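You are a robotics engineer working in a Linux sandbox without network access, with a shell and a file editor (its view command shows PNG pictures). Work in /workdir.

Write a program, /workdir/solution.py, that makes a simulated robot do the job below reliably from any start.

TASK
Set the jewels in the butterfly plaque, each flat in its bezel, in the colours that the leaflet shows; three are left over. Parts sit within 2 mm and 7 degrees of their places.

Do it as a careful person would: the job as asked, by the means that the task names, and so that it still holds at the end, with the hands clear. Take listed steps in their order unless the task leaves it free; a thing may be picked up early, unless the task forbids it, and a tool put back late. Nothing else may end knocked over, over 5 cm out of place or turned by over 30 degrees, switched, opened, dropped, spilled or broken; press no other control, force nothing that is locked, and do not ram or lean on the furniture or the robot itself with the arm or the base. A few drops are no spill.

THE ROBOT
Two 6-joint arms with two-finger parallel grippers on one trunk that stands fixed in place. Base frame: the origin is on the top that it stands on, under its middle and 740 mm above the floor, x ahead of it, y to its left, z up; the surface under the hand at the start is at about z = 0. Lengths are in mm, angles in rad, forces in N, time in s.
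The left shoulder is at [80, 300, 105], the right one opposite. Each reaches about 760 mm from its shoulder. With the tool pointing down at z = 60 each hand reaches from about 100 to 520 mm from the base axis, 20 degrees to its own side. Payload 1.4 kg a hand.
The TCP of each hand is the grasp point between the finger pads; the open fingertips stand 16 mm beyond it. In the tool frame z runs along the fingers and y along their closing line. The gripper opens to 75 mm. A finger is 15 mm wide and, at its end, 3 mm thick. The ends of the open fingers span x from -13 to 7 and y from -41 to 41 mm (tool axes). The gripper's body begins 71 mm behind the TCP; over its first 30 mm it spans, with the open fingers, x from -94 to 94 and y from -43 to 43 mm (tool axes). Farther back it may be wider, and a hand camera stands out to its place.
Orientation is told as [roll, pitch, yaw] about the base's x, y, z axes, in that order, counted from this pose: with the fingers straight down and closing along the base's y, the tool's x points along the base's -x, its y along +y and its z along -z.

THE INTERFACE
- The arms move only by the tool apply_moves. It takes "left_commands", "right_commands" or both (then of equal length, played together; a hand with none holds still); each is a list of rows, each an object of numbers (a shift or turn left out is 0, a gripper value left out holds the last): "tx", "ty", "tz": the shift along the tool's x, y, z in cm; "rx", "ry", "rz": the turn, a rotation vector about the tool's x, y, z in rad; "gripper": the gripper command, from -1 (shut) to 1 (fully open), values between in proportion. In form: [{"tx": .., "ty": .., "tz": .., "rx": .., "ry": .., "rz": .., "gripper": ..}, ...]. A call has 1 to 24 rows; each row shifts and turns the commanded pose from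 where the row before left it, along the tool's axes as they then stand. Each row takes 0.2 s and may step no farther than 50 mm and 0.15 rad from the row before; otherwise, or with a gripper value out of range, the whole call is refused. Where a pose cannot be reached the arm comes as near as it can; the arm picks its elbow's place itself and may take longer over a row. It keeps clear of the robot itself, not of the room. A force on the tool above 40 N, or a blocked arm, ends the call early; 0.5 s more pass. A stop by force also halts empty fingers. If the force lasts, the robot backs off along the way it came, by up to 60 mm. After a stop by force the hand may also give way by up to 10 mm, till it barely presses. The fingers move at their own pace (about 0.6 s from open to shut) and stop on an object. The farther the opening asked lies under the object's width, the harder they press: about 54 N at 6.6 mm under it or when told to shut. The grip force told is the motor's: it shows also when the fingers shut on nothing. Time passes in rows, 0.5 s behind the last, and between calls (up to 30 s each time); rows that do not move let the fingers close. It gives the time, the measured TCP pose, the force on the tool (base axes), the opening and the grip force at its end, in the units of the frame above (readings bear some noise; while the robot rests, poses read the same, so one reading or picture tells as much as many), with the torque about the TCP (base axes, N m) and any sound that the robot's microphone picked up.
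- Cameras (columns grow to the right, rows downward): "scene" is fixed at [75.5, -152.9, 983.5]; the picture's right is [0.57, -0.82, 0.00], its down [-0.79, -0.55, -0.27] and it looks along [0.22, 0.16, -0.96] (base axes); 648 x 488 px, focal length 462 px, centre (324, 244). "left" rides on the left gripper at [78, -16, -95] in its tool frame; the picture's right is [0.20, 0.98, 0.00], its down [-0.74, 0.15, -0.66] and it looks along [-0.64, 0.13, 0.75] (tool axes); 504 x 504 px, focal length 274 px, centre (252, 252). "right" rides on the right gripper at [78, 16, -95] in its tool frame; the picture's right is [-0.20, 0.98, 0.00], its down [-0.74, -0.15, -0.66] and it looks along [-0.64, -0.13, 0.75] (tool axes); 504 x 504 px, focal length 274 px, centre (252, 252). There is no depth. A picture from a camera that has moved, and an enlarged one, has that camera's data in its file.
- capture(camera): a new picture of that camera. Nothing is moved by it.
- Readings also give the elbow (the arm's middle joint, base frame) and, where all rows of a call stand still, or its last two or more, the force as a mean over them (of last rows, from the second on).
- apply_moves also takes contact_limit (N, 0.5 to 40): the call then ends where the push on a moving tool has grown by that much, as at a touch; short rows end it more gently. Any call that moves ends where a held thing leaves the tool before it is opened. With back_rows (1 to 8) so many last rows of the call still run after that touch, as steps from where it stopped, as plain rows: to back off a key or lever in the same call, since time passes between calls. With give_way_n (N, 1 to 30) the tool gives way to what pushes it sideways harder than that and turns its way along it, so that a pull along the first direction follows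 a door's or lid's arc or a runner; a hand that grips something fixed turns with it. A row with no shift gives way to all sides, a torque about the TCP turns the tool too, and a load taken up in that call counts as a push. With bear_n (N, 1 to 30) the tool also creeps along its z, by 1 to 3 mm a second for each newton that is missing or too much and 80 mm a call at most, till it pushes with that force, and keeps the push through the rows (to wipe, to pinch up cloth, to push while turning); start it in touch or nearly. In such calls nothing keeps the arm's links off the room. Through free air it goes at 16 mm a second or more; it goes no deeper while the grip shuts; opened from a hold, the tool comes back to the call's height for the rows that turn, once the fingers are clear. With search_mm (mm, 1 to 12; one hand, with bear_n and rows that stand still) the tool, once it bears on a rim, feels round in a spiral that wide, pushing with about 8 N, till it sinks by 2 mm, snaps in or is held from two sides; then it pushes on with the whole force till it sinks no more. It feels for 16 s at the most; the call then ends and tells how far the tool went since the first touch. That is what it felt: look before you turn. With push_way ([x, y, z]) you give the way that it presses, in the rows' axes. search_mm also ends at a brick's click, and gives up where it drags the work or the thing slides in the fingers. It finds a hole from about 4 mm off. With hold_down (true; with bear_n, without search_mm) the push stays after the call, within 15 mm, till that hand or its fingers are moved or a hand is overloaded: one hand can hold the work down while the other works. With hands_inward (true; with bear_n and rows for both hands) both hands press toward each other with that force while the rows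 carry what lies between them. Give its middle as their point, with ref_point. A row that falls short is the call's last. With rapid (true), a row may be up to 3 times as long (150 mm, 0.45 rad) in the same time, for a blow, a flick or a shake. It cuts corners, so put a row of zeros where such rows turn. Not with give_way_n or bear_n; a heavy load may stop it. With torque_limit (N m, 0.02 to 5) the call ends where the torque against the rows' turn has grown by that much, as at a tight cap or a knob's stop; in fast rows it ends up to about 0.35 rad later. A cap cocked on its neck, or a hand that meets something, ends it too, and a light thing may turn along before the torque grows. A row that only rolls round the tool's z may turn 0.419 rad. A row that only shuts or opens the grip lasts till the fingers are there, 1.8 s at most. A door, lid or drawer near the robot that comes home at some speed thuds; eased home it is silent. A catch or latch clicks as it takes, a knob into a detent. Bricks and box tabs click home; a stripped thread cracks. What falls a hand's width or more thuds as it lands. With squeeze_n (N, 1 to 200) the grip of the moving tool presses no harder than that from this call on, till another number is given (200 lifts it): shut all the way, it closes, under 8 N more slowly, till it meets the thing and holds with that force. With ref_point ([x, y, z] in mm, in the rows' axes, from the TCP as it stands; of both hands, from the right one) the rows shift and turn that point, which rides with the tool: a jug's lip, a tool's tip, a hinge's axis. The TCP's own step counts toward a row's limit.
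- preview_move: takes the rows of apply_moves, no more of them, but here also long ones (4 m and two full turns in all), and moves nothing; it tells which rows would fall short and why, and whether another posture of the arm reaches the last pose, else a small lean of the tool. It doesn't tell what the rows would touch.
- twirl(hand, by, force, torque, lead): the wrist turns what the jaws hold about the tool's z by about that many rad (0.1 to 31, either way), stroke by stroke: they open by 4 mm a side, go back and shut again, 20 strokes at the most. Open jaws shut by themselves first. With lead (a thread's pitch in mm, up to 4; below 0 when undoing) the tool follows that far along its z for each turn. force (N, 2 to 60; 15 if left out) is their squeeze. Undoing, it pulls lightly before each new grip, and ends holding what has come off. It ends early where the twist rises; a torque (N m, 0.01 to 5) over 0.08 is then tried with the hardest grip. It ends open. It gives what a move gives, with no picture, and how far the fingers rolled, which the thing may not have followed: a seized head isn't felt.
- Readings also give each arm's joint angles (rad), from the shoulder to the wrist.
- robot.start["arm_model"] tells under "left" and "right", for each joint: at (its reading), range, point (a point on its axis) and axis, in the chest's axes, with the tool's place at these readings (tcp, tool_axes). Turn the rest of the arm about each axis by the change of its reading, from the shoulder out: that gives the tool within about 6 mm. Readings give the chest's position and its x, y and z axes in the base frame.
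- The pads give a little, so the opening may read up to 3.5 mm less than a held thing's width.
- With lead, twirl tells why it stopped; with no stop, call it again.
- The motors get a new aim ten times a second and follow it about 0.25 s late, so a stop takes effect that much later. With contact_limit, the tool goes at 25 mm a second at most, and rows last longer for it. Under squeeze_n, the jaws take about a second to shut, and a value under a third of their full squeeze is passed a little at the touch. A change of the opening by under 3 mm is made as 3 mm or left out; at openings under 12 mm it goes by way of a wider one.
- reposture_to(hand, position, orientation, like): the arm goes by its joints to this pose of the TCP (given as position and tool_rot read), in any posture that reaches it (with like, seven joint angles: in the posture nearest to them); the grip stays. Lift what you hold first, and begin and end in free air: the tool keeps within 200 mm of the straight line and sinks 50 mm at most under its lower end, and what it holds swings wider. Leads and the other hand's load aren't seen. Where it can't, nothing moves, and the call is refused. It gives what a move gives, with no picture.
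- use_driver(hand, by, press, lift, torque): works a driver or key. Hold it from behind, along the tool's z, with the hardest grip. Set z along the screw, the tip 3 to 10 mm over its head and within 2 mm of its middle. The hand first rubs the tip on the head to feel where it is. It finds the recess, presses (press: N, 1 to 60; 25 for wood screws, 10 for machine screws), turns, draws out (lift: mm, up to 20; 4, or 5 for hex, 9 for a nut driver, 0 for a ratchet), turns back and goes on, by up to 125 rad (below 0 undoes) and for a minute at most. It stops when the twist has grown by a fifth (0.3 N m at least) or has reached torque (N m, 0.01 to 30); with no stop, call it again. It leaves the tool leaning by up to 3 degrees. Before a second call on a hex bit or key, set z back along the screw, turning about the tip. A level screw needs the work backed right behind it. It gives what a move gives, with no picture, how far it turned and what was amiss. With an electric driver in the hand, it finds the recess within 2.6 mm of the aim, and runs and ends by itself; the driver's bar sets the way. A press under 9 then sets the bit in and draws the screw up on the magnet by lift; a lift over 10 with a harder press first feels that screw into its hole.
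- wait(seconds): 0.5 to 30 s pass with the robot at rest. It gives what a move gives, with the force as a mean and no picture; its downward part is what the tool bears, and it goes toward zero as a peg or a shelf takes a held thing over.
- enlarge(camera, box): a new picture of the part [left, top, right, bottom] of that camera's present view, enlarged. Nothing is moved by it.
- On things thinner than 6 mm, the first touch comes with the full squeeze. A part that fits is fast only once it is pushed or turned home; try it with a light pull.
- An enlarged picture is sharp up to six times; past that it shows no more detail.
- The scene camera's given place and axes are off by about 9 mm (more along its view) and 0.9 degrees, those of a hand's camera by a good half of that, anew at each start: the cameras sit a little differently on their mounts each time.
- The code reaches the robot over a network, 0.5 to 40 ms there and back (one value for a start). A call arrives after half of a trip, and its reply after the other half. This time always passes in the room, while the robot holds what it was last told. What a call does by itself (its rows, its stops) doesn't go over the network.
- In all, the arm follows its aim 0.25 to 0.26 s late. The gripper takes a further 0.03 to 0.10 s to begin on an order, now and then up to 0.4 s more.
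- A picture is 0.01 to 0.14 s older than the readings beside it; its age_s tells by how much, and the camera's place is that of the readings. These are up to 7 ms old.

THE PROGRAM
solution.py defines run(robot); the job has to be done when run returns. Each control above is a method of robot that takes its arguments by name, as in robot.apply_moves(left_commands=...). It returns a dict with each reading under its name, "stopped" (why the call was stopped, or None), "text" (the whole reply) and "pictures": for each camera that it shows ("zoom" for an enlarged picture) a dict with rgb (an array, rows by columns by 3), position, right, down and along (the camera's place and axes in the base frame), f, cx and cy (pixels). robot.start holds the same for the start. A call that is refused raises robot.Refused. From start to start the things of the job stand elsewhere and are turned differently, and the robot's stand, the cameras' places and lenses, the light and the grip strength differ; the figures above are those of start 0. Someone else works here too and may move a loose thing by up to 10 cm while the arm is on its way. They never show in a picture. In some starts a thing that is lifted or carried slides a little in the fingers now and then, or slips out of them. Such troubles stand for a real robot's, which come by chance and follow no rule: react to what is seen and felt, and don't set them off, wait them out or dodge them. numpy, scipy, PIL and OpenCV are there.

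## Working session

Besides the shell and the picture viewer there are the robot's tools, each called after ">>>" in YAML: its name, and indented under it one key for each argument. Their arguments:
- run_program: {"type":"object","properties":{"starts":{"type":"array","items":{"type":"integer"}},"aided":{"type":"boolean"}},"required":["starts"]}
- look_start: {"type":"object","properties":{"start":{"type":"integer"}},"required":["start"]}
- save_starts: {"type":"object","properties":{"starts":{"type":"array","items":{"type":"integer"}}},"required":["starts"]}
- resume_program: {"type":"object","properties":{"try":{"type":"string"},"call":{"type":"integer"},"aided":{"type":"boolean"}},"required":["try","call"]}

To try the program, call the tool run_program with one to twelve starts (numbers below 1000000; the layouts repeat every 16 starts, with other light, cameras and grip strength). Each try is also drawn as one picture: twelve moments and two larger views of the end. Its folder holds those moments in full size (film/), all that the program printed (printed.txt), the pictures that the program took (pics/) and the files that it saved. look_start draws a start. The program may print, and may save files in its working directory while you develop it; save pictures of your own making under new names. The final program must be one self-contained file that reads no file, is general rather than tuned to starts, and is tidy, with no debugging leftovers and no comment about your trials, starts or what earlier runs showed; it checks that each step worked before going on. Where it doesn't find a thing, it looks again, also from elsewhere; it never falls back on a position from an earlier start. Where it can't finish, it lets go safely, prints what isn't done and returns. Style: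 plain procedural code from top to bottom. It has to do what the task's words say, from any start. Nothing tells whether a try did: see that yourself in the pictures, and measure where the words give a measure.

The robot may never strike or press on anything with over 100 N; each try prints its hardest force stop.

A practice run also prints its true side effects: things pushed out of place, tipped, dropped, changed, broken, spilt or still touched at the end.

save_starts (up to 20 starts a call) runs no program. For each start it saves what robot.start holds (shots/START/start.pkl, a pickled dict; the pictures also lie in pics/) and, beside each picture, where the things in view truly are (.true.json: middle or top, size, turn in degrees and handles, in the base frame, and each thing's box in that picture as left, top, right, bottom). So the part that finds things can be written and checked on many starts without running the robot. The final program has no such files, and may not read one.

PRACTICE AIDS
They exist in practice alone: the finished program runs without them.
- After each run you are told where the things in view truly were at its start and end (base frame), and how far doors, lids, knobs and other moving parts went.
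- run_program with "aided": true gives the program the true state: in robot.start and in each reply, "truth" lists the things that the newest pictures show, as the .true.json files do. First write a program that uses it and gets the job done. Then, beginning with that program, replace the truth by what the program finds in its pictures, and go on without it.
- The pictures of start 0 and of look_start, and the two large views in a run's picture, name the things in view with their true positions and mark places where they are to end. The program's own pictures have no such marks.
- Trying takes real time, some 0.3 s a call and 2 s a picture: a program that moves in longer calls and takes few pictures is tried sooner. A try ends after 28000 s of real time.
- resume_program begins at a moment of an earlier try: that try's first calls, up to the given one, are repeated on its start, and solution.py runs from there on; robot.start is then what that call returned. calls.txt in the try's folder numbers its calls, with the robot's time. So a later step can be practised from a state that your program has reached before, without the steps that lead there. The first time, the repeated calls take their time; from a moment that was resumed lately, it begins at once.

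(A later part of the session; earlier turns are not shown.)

>>> run_program:
  starts: [136,109,103,145,140]

```text
start 136: the program ran to its end; ended at 71 s after 62 calls; force stops 0; side effects: none; picture: runs/019_start136/film.png
truly, at the start (base frame, mm): butterfly plaque middle [294.0, 226.0, 12.0], turned -10.0 degrees; yellow round jewel middle [290.0, 448.0, 12.0], turned -23.0 degrees; blue marquise jewel middle [301.0, -62.0, 12.0], turned 7.0 degrees; pink round jewel middle [226.0, 464.0, 12.0], turned -39.0 degrees; teal hexagon jewel middle [306.0, 6.0, 12.0], turned 15.0 degrees; green oval jewel middle [307.0, 514.0, 12.0], turned -2.0 degrees; orange square jewel middle [243.0, 530.0, 12.0], turned -13.0 degrees; purple teardrop jewel middle [440.0, -5.0, 12.0], turned 17.0 degrees; pink round jewel middle [179.0, 546.0, 12.0], turned -11.0 degrees; teal hexagon jewel middle [432.0, -73.0, 12.0], turned 29.0 degrees; green oval jewel middle [354.0, 432.0, 12.0], turned -35.0 degrees; orange square jewel middle [372.0, 0.0, 12.0], turned -1.0 degrees; blue round jewel middle [371.0, 498.0, 12.0], turned -15.0 degrees; leaflet middle [630.0, 203.0, 133.0], turned -90.0 degrees; green teardrop jewel middle [368.0, -67.0, 12.0], turned 2.0 degrees; jewel tray middle [266.0, 489.0, 5.0], turned -104.0 degrees
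truly, at the end (base frame, mm): butterfly plaque middle [294.0, 226.0, 12.0], turned -10.0 degrees; yellow round jewel middle [290.0, 448.0, 12.0], turned -23.0 degrees; red oblong jewel middle [241.0, 11.0, 12.0], turned -4.0 degrees; blue marquise jewel middle [301.0, -62.0, 12.0], turned 7.0 degrees; purple teardrop jewel middle [237.0, -57.0, 12.0], turned -21.0 degrees; pink round jewel middle [226.0, 464.0, 12.0], turned -39.0 degrees; teal hexagon jewel middle [306.0, 6.0, 12.0], turned 15.0 degrees; green oval jewel middle [307.0, 514.0, 12.0], turned -2.0 degrees; orange square jewel middle [243.0, 530.0, 12.0], turned -13.0 degrees; purple teardrop jewel middle [440.0, -5.0, 12.0], turned 17.0 degrees; pink round jewel middle [179.0, 546.0, 12.0], turned -11.0 degrees; teal hexagon jewel middle [432.0, -73.0, 12.0], turned 29.0 degrees; green oval jewel middle [354.0, 432.0, 12.0], turned -35.0 degrees; orange square jewel middle [372.0, 0.0, 12.0], turned -1.0 degrees; pink oval jewel middle [162.0, 480.0, 12.0], turned -24.0 degrees; jewel tray middle [266.0, 489.0, 5.0], turned -104.0 degrees
29 plaque [ 3.0536e+02  2.3020e+02 -1.4000e-01]
32 scene False hand True None
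61 16 [1, 1, 1, 2, 2, 2, 2, 2, 2, 2, 2, 2, 2]
62 calls 62 robot time 70.5 real 119 cpu 18

start 109: the program ran to its end; ended at 79 s after 68 calls; force stops 0; side effects: none; picture: runs/019_start109/film.png
truly, at the start (base frame, mm): butterfly plaque middle [352.0, 217.0, 12.0], turned -86.0 degrees; yellow round jewel middle [333.0, 442.0, 12.0], turned -19.0 degrees; red oblong jewel middle [135.0, -74.0, 12.0], turned 20.0 degrees; blue marquise jewel middle [220.0, -116.0, 12.0], turned 31.0 degrees; purple teardrop jewel middle [159.0, -138.0, 12.0], turned 4.0 degrees; pink round jewel middle [268.0, 453.0, 12.0], turned -35.0 degrees; teal hexagon jewel middle [197.0, -52.0, 12.0], turned 40.0 degrees; green oval jewel middle [344.0, 509.0, 12.0], turned 3.0 degrees; orange square jewel middle [279.0, 520.0, 12.0], turned -9.0 degrees; purple teardrop jewel middle [323.0, -7.0, 12.0], turned 42.0 degrees; pink round jewel middle [214.0, 530.0, 12.0], turned -6.0 degrees; teal hexagon jewel middle [344.0, -73.0, 12.0], turned 53.0 degrees; green oval jewel middle [398.0, 431.0, 12.0], turned -30.0 degrees; orange square jewel middle [259.0, -30.0, 12.0], turned 23.0 degrees; pink oval jewel middle [203.0, 463.0, 12.0], turned -20.0 degrees; jewel tray middle [306.0, 481.0, 5.0], turned -99.0 degrees
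truly, at the end (base frame, mm): butterfly plaque middle [352.0, 217.0, 12.0], turned -86.0 degrees; yellow round jewel middle [333.0, 442.0, 12.0], turned -19.0 degrees; red oblong jewel middle [135.0, -74.0, 12.0], turned 20.0 degrees; blue marquise jewel middle [220.0, -116.0, 12.0], turned 31.0 degrees; purple teardrop jewel middle [159.0, -138.0, 12.0], turned 4.0 degrees; pink round jewel middle [268.0, 453.0, 12.0], turned -35.0 degrees; teal hexagon jewel middle [197.0, -52.0, 12.0], turned 40.0 degrees; green oval jewel middle [344.0, 509.0, 12.0], turned 3.0 degrees; orange square jewel middle [279.0, 520.0, 12.0], turned -9.0 degrees; purple teardrop jewel middle [323.0, -7.0, 12.0], turned 42.0 degrees; pink round jewel middle [214.0, 530.0, 12.0], turned -6.0 degrees; teal hexagon jewel middle [344.0, -73.0, 12.0], turned 53.0 degrees; green oval jewel middle [398.0, 431.0, 12.0], turned -30.0 degrees; orange square jewel middle [259.0, -30.0, 12.0], turned 23.0 degrees; pink oval jewel middle [203.0, 463.0, 12.0], turned -20.0 degrees; jewel tray middle [306.0, 481.0, 5.0], turned -99.0 degrees
33 plaque [350.21 216.61  -1.49]
35 scene False hand True None
67 16 [1, 1, 1, 2, 2, 2, 2, 2, 2, 2, 2, 2, 2]
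68 calls 68 robot time 78.7 real 128 cpu 20

start 103: the program ran to its end; ended at 71 s after 68 calls; force stops 0; side effects: none; picture: runs/019_start103/film.png
truly, at the start (base frame, mm): butterfly plaque middle [224.0, -10.0, 12.0], turned 18.0 degrees; yellow round jewel middle [335.0, 297.0, 12.0], turned 20.0 degrees; red oblong jewel middle [184.0, -213.0, 12.0], turned 0.0 degrees; blue marquise jewel middle [249.0, -282.0, 12.0], turned 10.0 degrees; purple teardrop jewel middle [184.0, -281.0, 12.0], turned -17.0 degrees; pink round jewel middle [278.0, 265.0, 12.0], turned 4.0 degrees; teal hexagon jewel middle [250.0, -214.0, 12.0], turned 19.0 degrees; green oval jewel middle [302.0, 356.0, 12.0], turned 41.0 degrees; orange square jewel middle [244.0, 324.0, 12.0], turned 30.0 degrees; purple teardrop jewel middle [384.0, -216.0, 12.0], turned 21.0 degrees; pink round jewel middle [187.0, 292.0, 12.0], turned 33.0 degrees; teal hexagon jewel middle [381.0, -285.0, 12.0], turned 32.0 degrees; green oval jewel middle [393.0, 329.0, 12.0], turned 8.0 degrees; orange square jewel middle [316.0, -216.0, 12.0], turned 3.0 degrees; green teardrop jewel middle [316.0, -283.0, 12.0], turned 5.0 degrees; blue round jewel middle [360.0, 388.0, 12.0], turned 28.0 degrees
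truly, at the end (base frame, mm): butterfly plaque middle [224.0, -10.0, 12.0], turned 18.0 degrees; yellow round jewel middle [335.0, 297.0, 12.0], turned 20.0 degrees; red oblong jewel middle [184.0, -213.0, 12.0], turned 0.0 degrees; blue marquise jewel middle [249.0, -282.0, 12.0], turned 10.0 degrees; purple teardrop jewel middle [184.0, -281.0, 12.0], turned -17.0 degrees; pink round jewel middle [278.0, 265.0, 12.0], turned 4.0 degrees; teal hexagon jewel middle [250.0, -214.0, 12.0], turned 19.0 degrees; green oval jewel middle [302.0, 356.0, 12.0], turned 41.0 degrees; orange square jewel middle [244.0, 324.0, 12.0], turned 30.0 degrees; purple teardrop jewel middle [384.0, -216.0, 12.0], turned 21.0 degrees; pink round jewel middle [187.0, 292.0, 12.0], turned 33.0 degrees; teal hexagon jewel middle [381.0, -285.0, 12.0], turned 32.0 degrees; green oval jewel middle [393.0, 329.0, 12.0], turned 8.0 degrees; orange square jewel middle [316.0, -216.0, 12.0], turned 3.0 degrees; jewel tray middle [290.0, 310.0, 5.0], turned -61.0 degrees; green teardrop jewel middle [316.0, -283.0, 12.0], turned 5.0 degrees
33 plaque [230.12  -8.43   0.33]
35 scene False hand True None
67 16 [1, 1, 1, 2, 2, 2, 2, 2, 2, 2, 2, 2, 2]
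68 calls 68 robot time 70.7 real 121 cpu 20

start 145: the program ran to its end; ended at 71 s after 65 calls; force stops 0; side effects: none; picture: runs/019_start145/film.png
truly, at the start (base frame, mm): butterfly plaque middle [336.0, 9.0, 12.0], turned 85.0 degrees; yellow round jewel middle [372.0, 282.0, 12.0], turned -1.0 degrees; red oblong jewel middle [191.0, -295.0, 12.0], turned 21.0 degrees; blue marquise jewel middle [277.0, -336.0, 12.0], turned 31.0 degrees; purple teardrop jewel middle [216.0, -359.0, 12.0], turned 4.0 degrees; pink round jewel middle [307.0, 272.0, 12.0], turned -17.0 degrees; teal hexagon jewel middle [253.0, -272.0, 12.0], turned 40.0 degrees; green oval jewel middle [362.0, 349.0, 12.0], turned 20.0 degrees; orange square jewel middle [297.0, 339.0, 12.0], turned 9.0 degrees; purple teardrop jewel middle [379.0, -226.0, 12.0], turned 42.0 degrees; pink round jewel middle [231.0, 330.0, 12.0], turned 12.0 degrees; teal hexagon jewel middle [401.0, -291.0, 12.0], turned 54.0 degrees; green oval jewel middle [437.0, 291.0, 12.0], turned -12.0 degrees; orange square jewel middle [316.0, -250.0, 12.0], turned 24.0 degrees; blue round jewel middle [427.0, 359.0, 12.0], turned 7.0 degrees; jewel tray middle [334.0, 310.0, 5.0], turned -82.0 degrees
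truly, at the end (base frame, mm): butterfly plaque middle [336.0, 9.0, 12.0], turned 85.0 degrees; yellow round jewel middle [372.0, 282.0, 12.0], turned -1.0 degrees; red oblong jewel middle [191.0, -295.0, 12.0], turned 21.0 degrees; blue marquise jewel middle [277.0, -336.0, 12.0], turned 31.0 degrees; purple teardrop jewel middle [216.0, -359.0, 12.0], turned 4.0 degrees; pink round jewel middle [307.0, 272.0, 12.0], turned -17.0 degrees; teal hexagon jewel middle [253.0, -272.0, 12.0], turned 40.0 degrees; green oval jewel middle [362.0, 349.0, 12.0], turned 20.0 degrees; orange square jewel middle [297.0, 339.0, 12.0], turned 9.0 degrees; purple teardrop jewel middle [379.0, -226.0, 12.0], turned 42.0 degrees; pink round jewel middle [231.0, 330.0, 12.0], turned 12.0 degrees; teal hexagon jewel middle [401.0, -291.0, 12.0], turned 54.0 degrees; green oval jewel middle [437.0, 291.0, 12.0], turned -12.0 degrees; orange square jewel middle [316.0, -250.0, 12.0], turned 24.0 degrees; green teardrop jewel middle [340.0, -313.0, 12.0], turned 26.0 degrees; jewel tray middle [334.0, 310.0, 5.0], turned -82.0 degrees
29 plaque [316.76  10.4    1.49]
31 scene False hand True None
64 16 [1, 1, 1, 2, 2, 2, 2, 2, 2, 2, 2, 2, 2]
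65 calls 65 robot time 70.9 real 119 cpu 20

start 140: the program ran to its end; ended at 74 s after 69 calls; force stops 0; side effects: none; picture: runs/019_start140/film.png
truly, at the start (base frame, mm): butterfly plaque middle [291.0, -73.0, 12.0], turned -11.0 degrees; yellow round jewel middle [372.0, 177.0, 12.0], turned -11.0 degrees; red oblong jewel middle [346.0, -336.0, 12.0], turned 3.0 degrees; blue marquise jewel middle [414.0, -401.0, 12.0], turned 14.0 degrees; purple teardrop jewel middle [350.0, -404.0, 12.0], turned -13.0 degrees; pink round jewel middle [306.0, 179.0, 12.0], turned -27.0 degrees; teal hexagon jewel middle [412.0, -333.0, 12.0], turned 22.0 degrees; green oval jewel middle [374.0, 245.0, 12.0], turned 10.0 degrees; orange square jewel middle [308.0, 247.0, 12.0], turned -1.0 degrees; purple teardrop jewel middle [545.0, -328.0, 12.0], turned 24.0 degrees; pink round jewel middle [242.0, 249.0, 12.0], turned 2.0 degrees; teal hexagon jewel middle [546.0, -396.0, 12.0], turned 36.0 degrees; green oval jewel middle [438.0, 175.0, 12.0], turned -22.0 degrees; orange square jewel middle [478.0, -331.0, 12.0], turned 6.0 degrees; blue round jewel middle [440.0, 243.0, 12.0], turned -3.0 degrees; jewel tray middle [446.0, -366.0, 5.0], turned -88.0 degrees
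truly, at the end (base frame, mm): butterfly plaque middle [291.0, -73.0, 12.0], turned -11.0 degrees; yellow round jewel middle [372.0, 177.0, 12.0], turned -11.0 degrees; red oblong jewel middle [346.0, -336.0, 12.0], turned 3.0 degrees; blue marquise jewel middle [414.0, -401.0, 12.0], turned 14.0 degrees; purple teardrop jewel middle [350.0, -404.0, 12.0], turned -13.0 degrees; pink round jewel middle [306.0, 179.0, 12.0], turned -27.0 degrees; teal hexagon jewel middle [412.0, -333.0, 12.0], turned 22.0 degrees; green oval jewel middle [374.0, 245.0, 12.0], turned 10.0 degrees; orange square jewel middle [308.0, 247.0, 12.0], turned -1.0 degrees; purple teardrop jewel middle [545.0, -328.0, 12.0], turned 24.0 degrees; pink round jewel middle [242.0, 249.0, 12.0], turned 2.0 degrees; teal hexagon jewel middle [546.0, -396.0, 12.0], turned 36.0 degrees; green oval jewel middle [438.0, 175.0, 12.0], turned -22.0 degrees; orange square jewel middle [478.0, -331.0, 12.0], turned 6.0 degrees; jewel tray middle [340.0, 212.0, 5.0], turned -92.0 degrees; blue round jewel middle [440.0, 243.0, 12.0], turned -3.0 degrees
31 plaque [ 2.8256e+02 -7.4810e+01 -1.7000e-01]
33 scene False hand True None
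68 16 [1, 1, 1, 2, 2, 2, 2, 2, 2, 2, 2, 2, 2]
69 calls 69 robot time 74.1 real 128 cpu 23
```

```bash
cd /workdir && ls && cat build.sh && wc -l src/*.py
```

```text
__pycache__
build.sh
dev
lib.py
pics
runs
shots
solution.py
src
start0
tmp
#!/bin/bash
cd /workdir
cat src/*.py > lib.py
if [ -n "$1" ]; then cat lib.py dev/rec.py "$@" > solution.py; else cp lib.py solution.py; fi
python3 -m py_compile solution.py
  189 src/10_models.py
  104 src/20_pictures.py
   87 src/30_plaque.py
  133 src/40_jewels.py
  202 src/50_arms.py
  184 src/60_calibration.py
   68 src/65_leaflet.py
   98 src/70_survey.py
   80 src/80_planning.py
  167 src/85_handling.py
   99 src/90_job.py
 1411 total
```

```bash
cd /workdir && cat src/10_models.py src/20_pictures.py
```

```text
"""Set the jewels in the butterfly plaque, in the colours and the order of the leaflet.

Lengths are in mm and angles in rad. Poses are 4 x 4 matrices. The world frame is the base
frame, levelled on the plaque.
"""
from types import SimpleNamespace

import cv2
import numpy as np
from scipy import ndimage
from scipy.spatial import ConvexHull, cKDTree
from scipy.spatial.transform import Rotation


# ---------------------------------------------------------------- geometry

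def rot_x(a):
    return np.array([[1, 0, 0], [0, np.cos(a), -np.sin(a)], [0, np.sin(a), np.cos(a)]])


def rot_y(a):
    return np.array([[np.cos(a), 0, np.sin(a)], [0, 1, 0], [-np.sin(a), 0, np.cos(a)]])


def rot_z(a):
    return np.array([[np.cos(a), -np.sin(a), 0], [np.sin(a), np.cos(a), 0], [0, 0, 1]])


def pose(position=(0, 0, 0), axes=np.eye(3)):
    T = np.eye(4)
    T[:3, :3], T[:3, 3] = axes, position
    return T


def flat_pose(x, y, z, yaw):
    return pose((x, y, z), rot_z(yaw))


def inverse(T):
    return pose(-T[:3, :3].T @ T[:3, 3], T[:3, :3].T)


def from_vector(v):
    """Pose from a shift and a rotation vector."""
    return pose(v[:3], cv2.Rodrigues(np.array(v[3:6], float))[0])


def to_vector(T):
    return np.r_[T[:3, 3], Rotation.from_matrix(T[:3, :3]).as_rotvec()]


def carry(T, points):
    return np.asarray(points, float) @ T[:3, :3].T + T[:3, 3]


def raised(T, height):
    return pose((0, 0, height)) @ T


def yaw_of(T):
    return np.arctan2(T[1, 0] - T[0, 1], T[0, 0] + T[1, 1])


def tilt_of(T):
    return np.arccos(np.clip(T[2, 2], -1, 1))


def levelled(T, z):
    return flat_pose(T[0, 3], T[1, 3], z, yaw_of(T))


def apart(A, B):
    """Distance of two poses as seen from above."""
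    return np.linalg.norm(A[:2, 3] - B[:2, 3])


def wrapped(angle, period=2 * np.pi):
    return (angle + period / 2) % period - period / 2


def unit(v):
    return v / (np.linalg.norm(v, axis=-1, keepdims=True) + 1e-12)


def at_height(outline, z):
    return np.c_[outline, np.full(len(outline), float(z))]


def ring(T, radius, height=10.0):
    return carry(T, at_height(ellipse(8, radius, radius), height))


def points_along(line, step):
    """Evenly spaced points of a polyline, and its direction at each."""
    line = np.array(line, float)
    run_up = np.r_[0, np.cumsum(np.linalg.norm(np.diff(line, axis=0), axis=1))]
    s = np.arange(step / 2, run_up[-1], step)
    before, after = (np.stack([np.interp(s + d, run_up, c) for c in line.T], -1) for d in (-0.05, 0.05))
    return (before + after) / 2, unit(after - before)


def ellipse(corners, a, b):
    t = np.arange(corners) * 2 * np.pi / corners
    return np.c_[a * np.cos(t), b * np.sin(t)]


def mirrored(half):
    """Closes the upper half of an outline with its mirror image."""
    half = np.array(half, float)
    return np.vstack([half, (half * [1, -1])[half[:, 1] > 0][::-1]])


def widened(outline, by):
    normal = unit((np.roll(outline, -1, 0) - outline)[:, ::-1] * [1, -1])
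    before = np.roll(normal, 1, 0)
    return outline + by * (normal + before) / (1 + (normal * before).sum(1))[:, None]


# ---------------------------------------------------------------- the kit

JEWEL_RINGS = [(5.8, 1), (11.8, 1), (14.5, 0.82), (16.1, 0.5)]  # height and scale, above the grey foot


def make_shape(name, outline, folds, grips, grip_x=0.0, crown_x=0.0):
    """The coloured part of a jewel. grips lists (yaw of the hand, width) across pairs of parallel sides."""
    n, top = len(outline), len(JEWEL_RINGS) - 1
    corners = np.vstack([at_height((outline - [crown_x, 0]) * s + [crown_x, 0], z) for z, s in JEWEL_RINGS])
    faces = [list(range(n))[::-1], list(range(top * n, top * n + n))]
    faces += [[k * n + i, k * n + (i + 1) % n, k * n + n + (i + 1) % n, k * n + n + i]
              for k in range(top) for i in range(n)]
    edges = {}
    for index, face in enumerate(faces):
        for a, b in zip(face, face[1:] + face[:1]):
            edges.setdefault((min(a, b), max(a, b)), []).append(index)
    points, ways, beside = [], [], []
    for (a, b), pair in edges.items():
        count = max(1, round(np.linalg.norm(corners[b] - corners[a]) / 2))
        points += [corners[a] + (corners[b] - corners[a]) * (k + 0.5) / count for k in range(count)]
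        ways += [unit(corners[b] - corners[a])] * count
        beside += [pair] * count
    a, b, c = (corners[[face[k] for face in faces]] for k in range(3))
    return SimpleNamespace(
        name=name, outline=outline, corners=corners, folds=folds, grip_x=grip_x,
        grips=[(np.radians(yaw), width) for yaw, width in grips], edge_points=np.array(points), edge_ways=np.array(ways),
        edge_normals=unit(np.cross(b - a, c - b))[np.array(beside)])


SHAPES = {shape.name: shape for shape in [
    make_shape("round", ellipse(16, 10.5, 10.5), 16, [(11.25, 20.6)]),
    make_shape("hexagon", ellipse(6, 12.5, 12.5), 6, [(0, 21.6)]),
    make_shape("oval", ellipse(14, 16, 11), 2, [(0, 21.4)]),
    make_shape("square", mirrored([(9.5, 7.5), (7.5, 9.5), (-7.5, 9.5), (-9.5, 7.5)]), 4, [(0, 19)]),
    make_shape("oblong", mirrored([(13.5, 5), (9.5, 9), (-9.5, 9), (-13.5, 5)]), 2, [(0, 18), (90, 27)]),
    make_shape("marquise", mirrored([(20.1, 0), (12.55, 6.05), (4.55, 8.5), (-4.55, 8.5), (-12.55, 6.05), (-20.1, 0)]),
               2, [(0, 17)]),
    make_shape("teardrop", mirrored([(25.6, 0), (14.7, 8.5), (2.3, 13.5), (-5.1, 13.5), (-11.4, 9.8), (-15, 3.55)]),
               1, [(0, 27), (180, 27)], grip_x=-1.0, crown_x=3.5)]}

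TRAY_FLOOR = 4.0
PLAQUE_TOP, PLAQUE_HALF, BEZEL_HEIGHT = 20.0, np.array([135.0, 100.0]), 4.0

# The plaque's frame lies on its face, with y toward the head. Its bezels, in the order of the leaflet:
BEZELS = [("marquise", 0, -42, 90), ("oblong", 0, 8, 90), ("round", 0, 46, 90),
          ("hexagon", -100, 20, 165), ("hexagon", 100, 20, 15), ("round", -92, 66, 0), ("round", 92, 66, 0),
          ("teardrop", -53, 32, -32), ("teardrop", 53, 32, 212),
          ("square", -81, -62, 220), ("square", 81, -62, -40), ("oval", -44, -32, 220), ("oval", 44, -32, -40)]
SEATS = [flat_pose(x, y, 0, np.radians(yaw)) for _, x, y, yaw in BEZELS]

# The lines printed on its right half; the left half mirrors them.
UPPER_WING = [(13.2, 23.0), (28.6, 54.9), (29.9, 57.0), (31.6, 58.8), (34.1, 60.5), (80.3, 89.3), (84.5, 91.0),
              (88.1, 91.4), (90.1, 91.2), (109.3, 87.6), (112.0, 86.5), (114.1, 85.1), (116.1, 83.0), (118.0, 80.1),
              (119.2, 76.8), (125.5, 25.3), (125.4, 21.8), (124.9, 19.4), (124.0, 17.1), (114.2, 2.3), (111.5, -0.7),
              (107.9, -2.9), (105.0, -3.6), (103.0, -3.8), (24.7, -2.1), (22.7, -1.7), (19.0, 0.0), (16.7, 1.8),
              (14.4, 4.5)]
LOWER_WING = [(17.1, -12.0), (19.7, -9.7), (21.4, -8.7), (24.2, -7.6), (27.3, -7.2), (65.7, -9.6), (68.6, -10.4),
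              (72.1, -12.3), (100.0, -40.8), (101.3, -42.4), (102.5, -44.6), (103.3, -47.0), (103.8, -49.9),
              (102.6, -70.8), (101.4, -75.6), (99.4, -79.0), (96.5, -81.5), (94.3, -82.7), (91.1, -83.8),
              (70.0, -87.3), (65.5, -86.6), (61.1, -84.1), (27.3, -58.4), (25.5, -56.9), (23.8, -54.4),
              (23.0, -52.7), (14.1, -24.6), (13.6, -21.1), (13.9, -18.2), (15.4, -14.4), (17.1, -12.0)]
FEELER = [(3.5, 61.8), (4.6, 66.1), (6.6, 70.1), (8.8, 73.5), (11.7, 76.9), (15.7, 80.7), (19.5, 83.9), (24.4, 87.5)]
BORDER = [(0, 94.2), (123.8, 94.2), (125.9, 93.8), (127.7, 92.6), (128.9, 90.8), (129.25, 88.8), (129.25, -88.9),
          (128.9, -90.9), (127.7, -92.7), (125.9, -93.9), (123.8, -94.3), (0, -94.3)]
LINE_POINTS, LINE_WAYS = (np.vstack(part) for part in zip(*[
    points_along(at_height(np.array(line) * [side, 1], 0), 2.0)
    for line in (UPPER_WING, LOWER_WING, FEELER, BORDER) for side in (1, -1)]))
RIM_POINTS = np.vstack([
    carry(seat, points_along(at_height(widened(SHAPES[bezel[0]].outline, 2.0), 2)[np.r_[:len(SHAPES[bezel[0]].outline), 0]], 5.0)[0])
    for bezel, seat in zip(BEZELS, SEATS)])


# ---------------------------------------------------------------- pictures

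def project(picture, points):
    """Pixels of points that are given in the camera's frame."""
    depth = np.maximum(points[..., 2:], 1.0)
    return points[..., :2] / depth * picture["f"] + [picture["cx"] - 0.5, picture["cy"] - 0.5]


def on_level(picture, camera, pixels, z):
    """Where the rays through pixels meet the height z."""
    flat = (np.asarray(pixels, float) - [picture["cx"] - 0.5, picture["cy"] - 0.5]) / picture["f"]
    rays = np.concatenate([flat, np.ones_like(flat[..., :1])], -1) @ camera[:3, :3].T
    return camera[:3, 3] + rays * (z - camera[2, 3]) / np.minimum(rays[..., 2:], -1e-3)


def in_picture(picture, pixels, border=0):
    rows, columns = picture["rgb"].shape[:2]
    return ((pixels >= border) & (pixels <= [columns - 1 - border, rows - 1 - border])).all(-1)


def sample(image, pixels):
    if image.ndim == 3:
        return np.stack([sample(channel, pixels) for channel in np.moveaxis(image, 2, 0)], -1)
    return ndimage.map_coordinates(image, [pixels[..., 1], pixels[..., 0]], order=1, mode="nearest")


def blurred(image, sigma):
    return cv2.GaussianBlur(image.astype(np.float32), (0, 0), sigma)


def disc(size):
    return cv2.getStructuringElement(cv2.MORPH_ELLIPSE, (int(size) | 1, int(size) | 1))


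def with_colours(picture, sample_picture):
    """Adds the colours as complex numbers: the angle is the hue, the size the saturation.

    The colour cast is taken from a wide picture of the same camera, most of which is grey."""
    grey = blurred(sample_picture["rgb"], 2).reshape(-1, 3)[::7] + 2
    grey = grey[(grey.max(1) < 240) & (grey.mean(1) > 30)]
    rgb = blurred(picture["rgb"], 0.8) / np.median(grey / grey.mean(1, keepdims=True), 0)
    return dict(picture, colours=2 * rgb @ np.exp(2j * np.pi / 3 * np.arange(3)) / (rgb.sum(-1) + 15))


def take_picture(robot, camera, around=None, least=84):
    """The whole view of a camera, or the part of it that holds some of its pixels."""
    wide = robot.start["pictures"][camera]
    if around is None:
        return with_colours(robot.capture(camera=camera)["pictures"][camera], wide)
    size = np.array(wide["rgb"].shape[1::-1])
    low, high = np.min(around, 0), np.max(around, 0)
    half = size / 2 * np.clip(max(np.maximum(high - low, least) / size), 1 / 6, 1)
    middle = np.clip((low + high) / 2, half, size - half)
    box = [int(round(v)) for v in (*(middle - half), *(middle + half))]
    return with_colours(robot.enlarge(camera=camera, box=box)["pictures"]["zoom"], wide)


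def picture_of(robot, camera, points, least=84):
    """An enlarged picture of points that are given in the camera's frame."""
    return take_picture(robot, camera, project(robot.start["pictures"][camera], np.array(points)), least)


def behind_fingers(fingers, points):
    """Which points, given in the camera's frame, are hidden by the fingers."""
    hidden = np.zeros(len(points), bool)
    for part in fingers:
        planes = ConvexHull(part).equations
        slope, room = points @ planes[:, :3].T, 0.5 - planes[:, 3]
        reach = room / np.where(abs(slope) < 1e-9, 1e-9, slope)
        hidden |= np.where(slope < 0, reach, 0).max(1) < np.minimum(np.where(slope >= 0, reach, 1).min(1), 1)
    return hidden


def search_pose(score, spread, first=3000, rounds=(1, 0.45, 0.2, 0.1, 0.05)):
    """Random search, from coarse to fine, for the small motion with the best score(motions, coarseness)."""
    random, best = np.random.default_rng(0), np.zeros((1, 6))
    for coarseness in rounds:
        count = first if coarseness == rounds[0] else first // 3
        motions = best[random.integers(len(best), size=count)] + random.normal(size=(count, 6)) * spread * coarseness
        motions[:len(best)] = best
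        best = motions[np.argsort(-score(motions, coarseness))[:25]]
    return from_vector(best[0])


def moved_points(motions, points):
    turns = Rotation.from_rotvec(motions[:, 3:]).as_matrix()
    return np.einsum("nij,pj->npi", turns, points, optimize=True) + motions[:, None, :3]


def fit_pose(picture, X, points, pixels, normals, weights, tolerance, prior, spread):
    """Moves the pose X (in the camera's frame) till points of the thing fall on the lines found for them.

    Returns the pose and the remaining errors in pixels."""
    for _ in range(4):
        seen = carry(X, points)
        errors = ((project(picture, seen) - pixels) * normals).sum(1)
        slope = np.c_[normals, -(normals * seen[:, :2]).sum(1) / seen[:, 2]] * picture["f"] / seen[:, 2:] @ X[:3, :3]
        jacobian = np.c_[slope, np.cross(points, slope)]
        weighted = jacobian.T * weights / (1 + (errors / tolerance) ** 2) ** 2
        information = weighted @ jacobian + np.diag(spread ** -2.0)
        X = X @ from_vector(-np.linalg.solve(information, weighted @ errors + to_vector(inverse(prior) @ X) / spread ** 2))
    return X, errors
```

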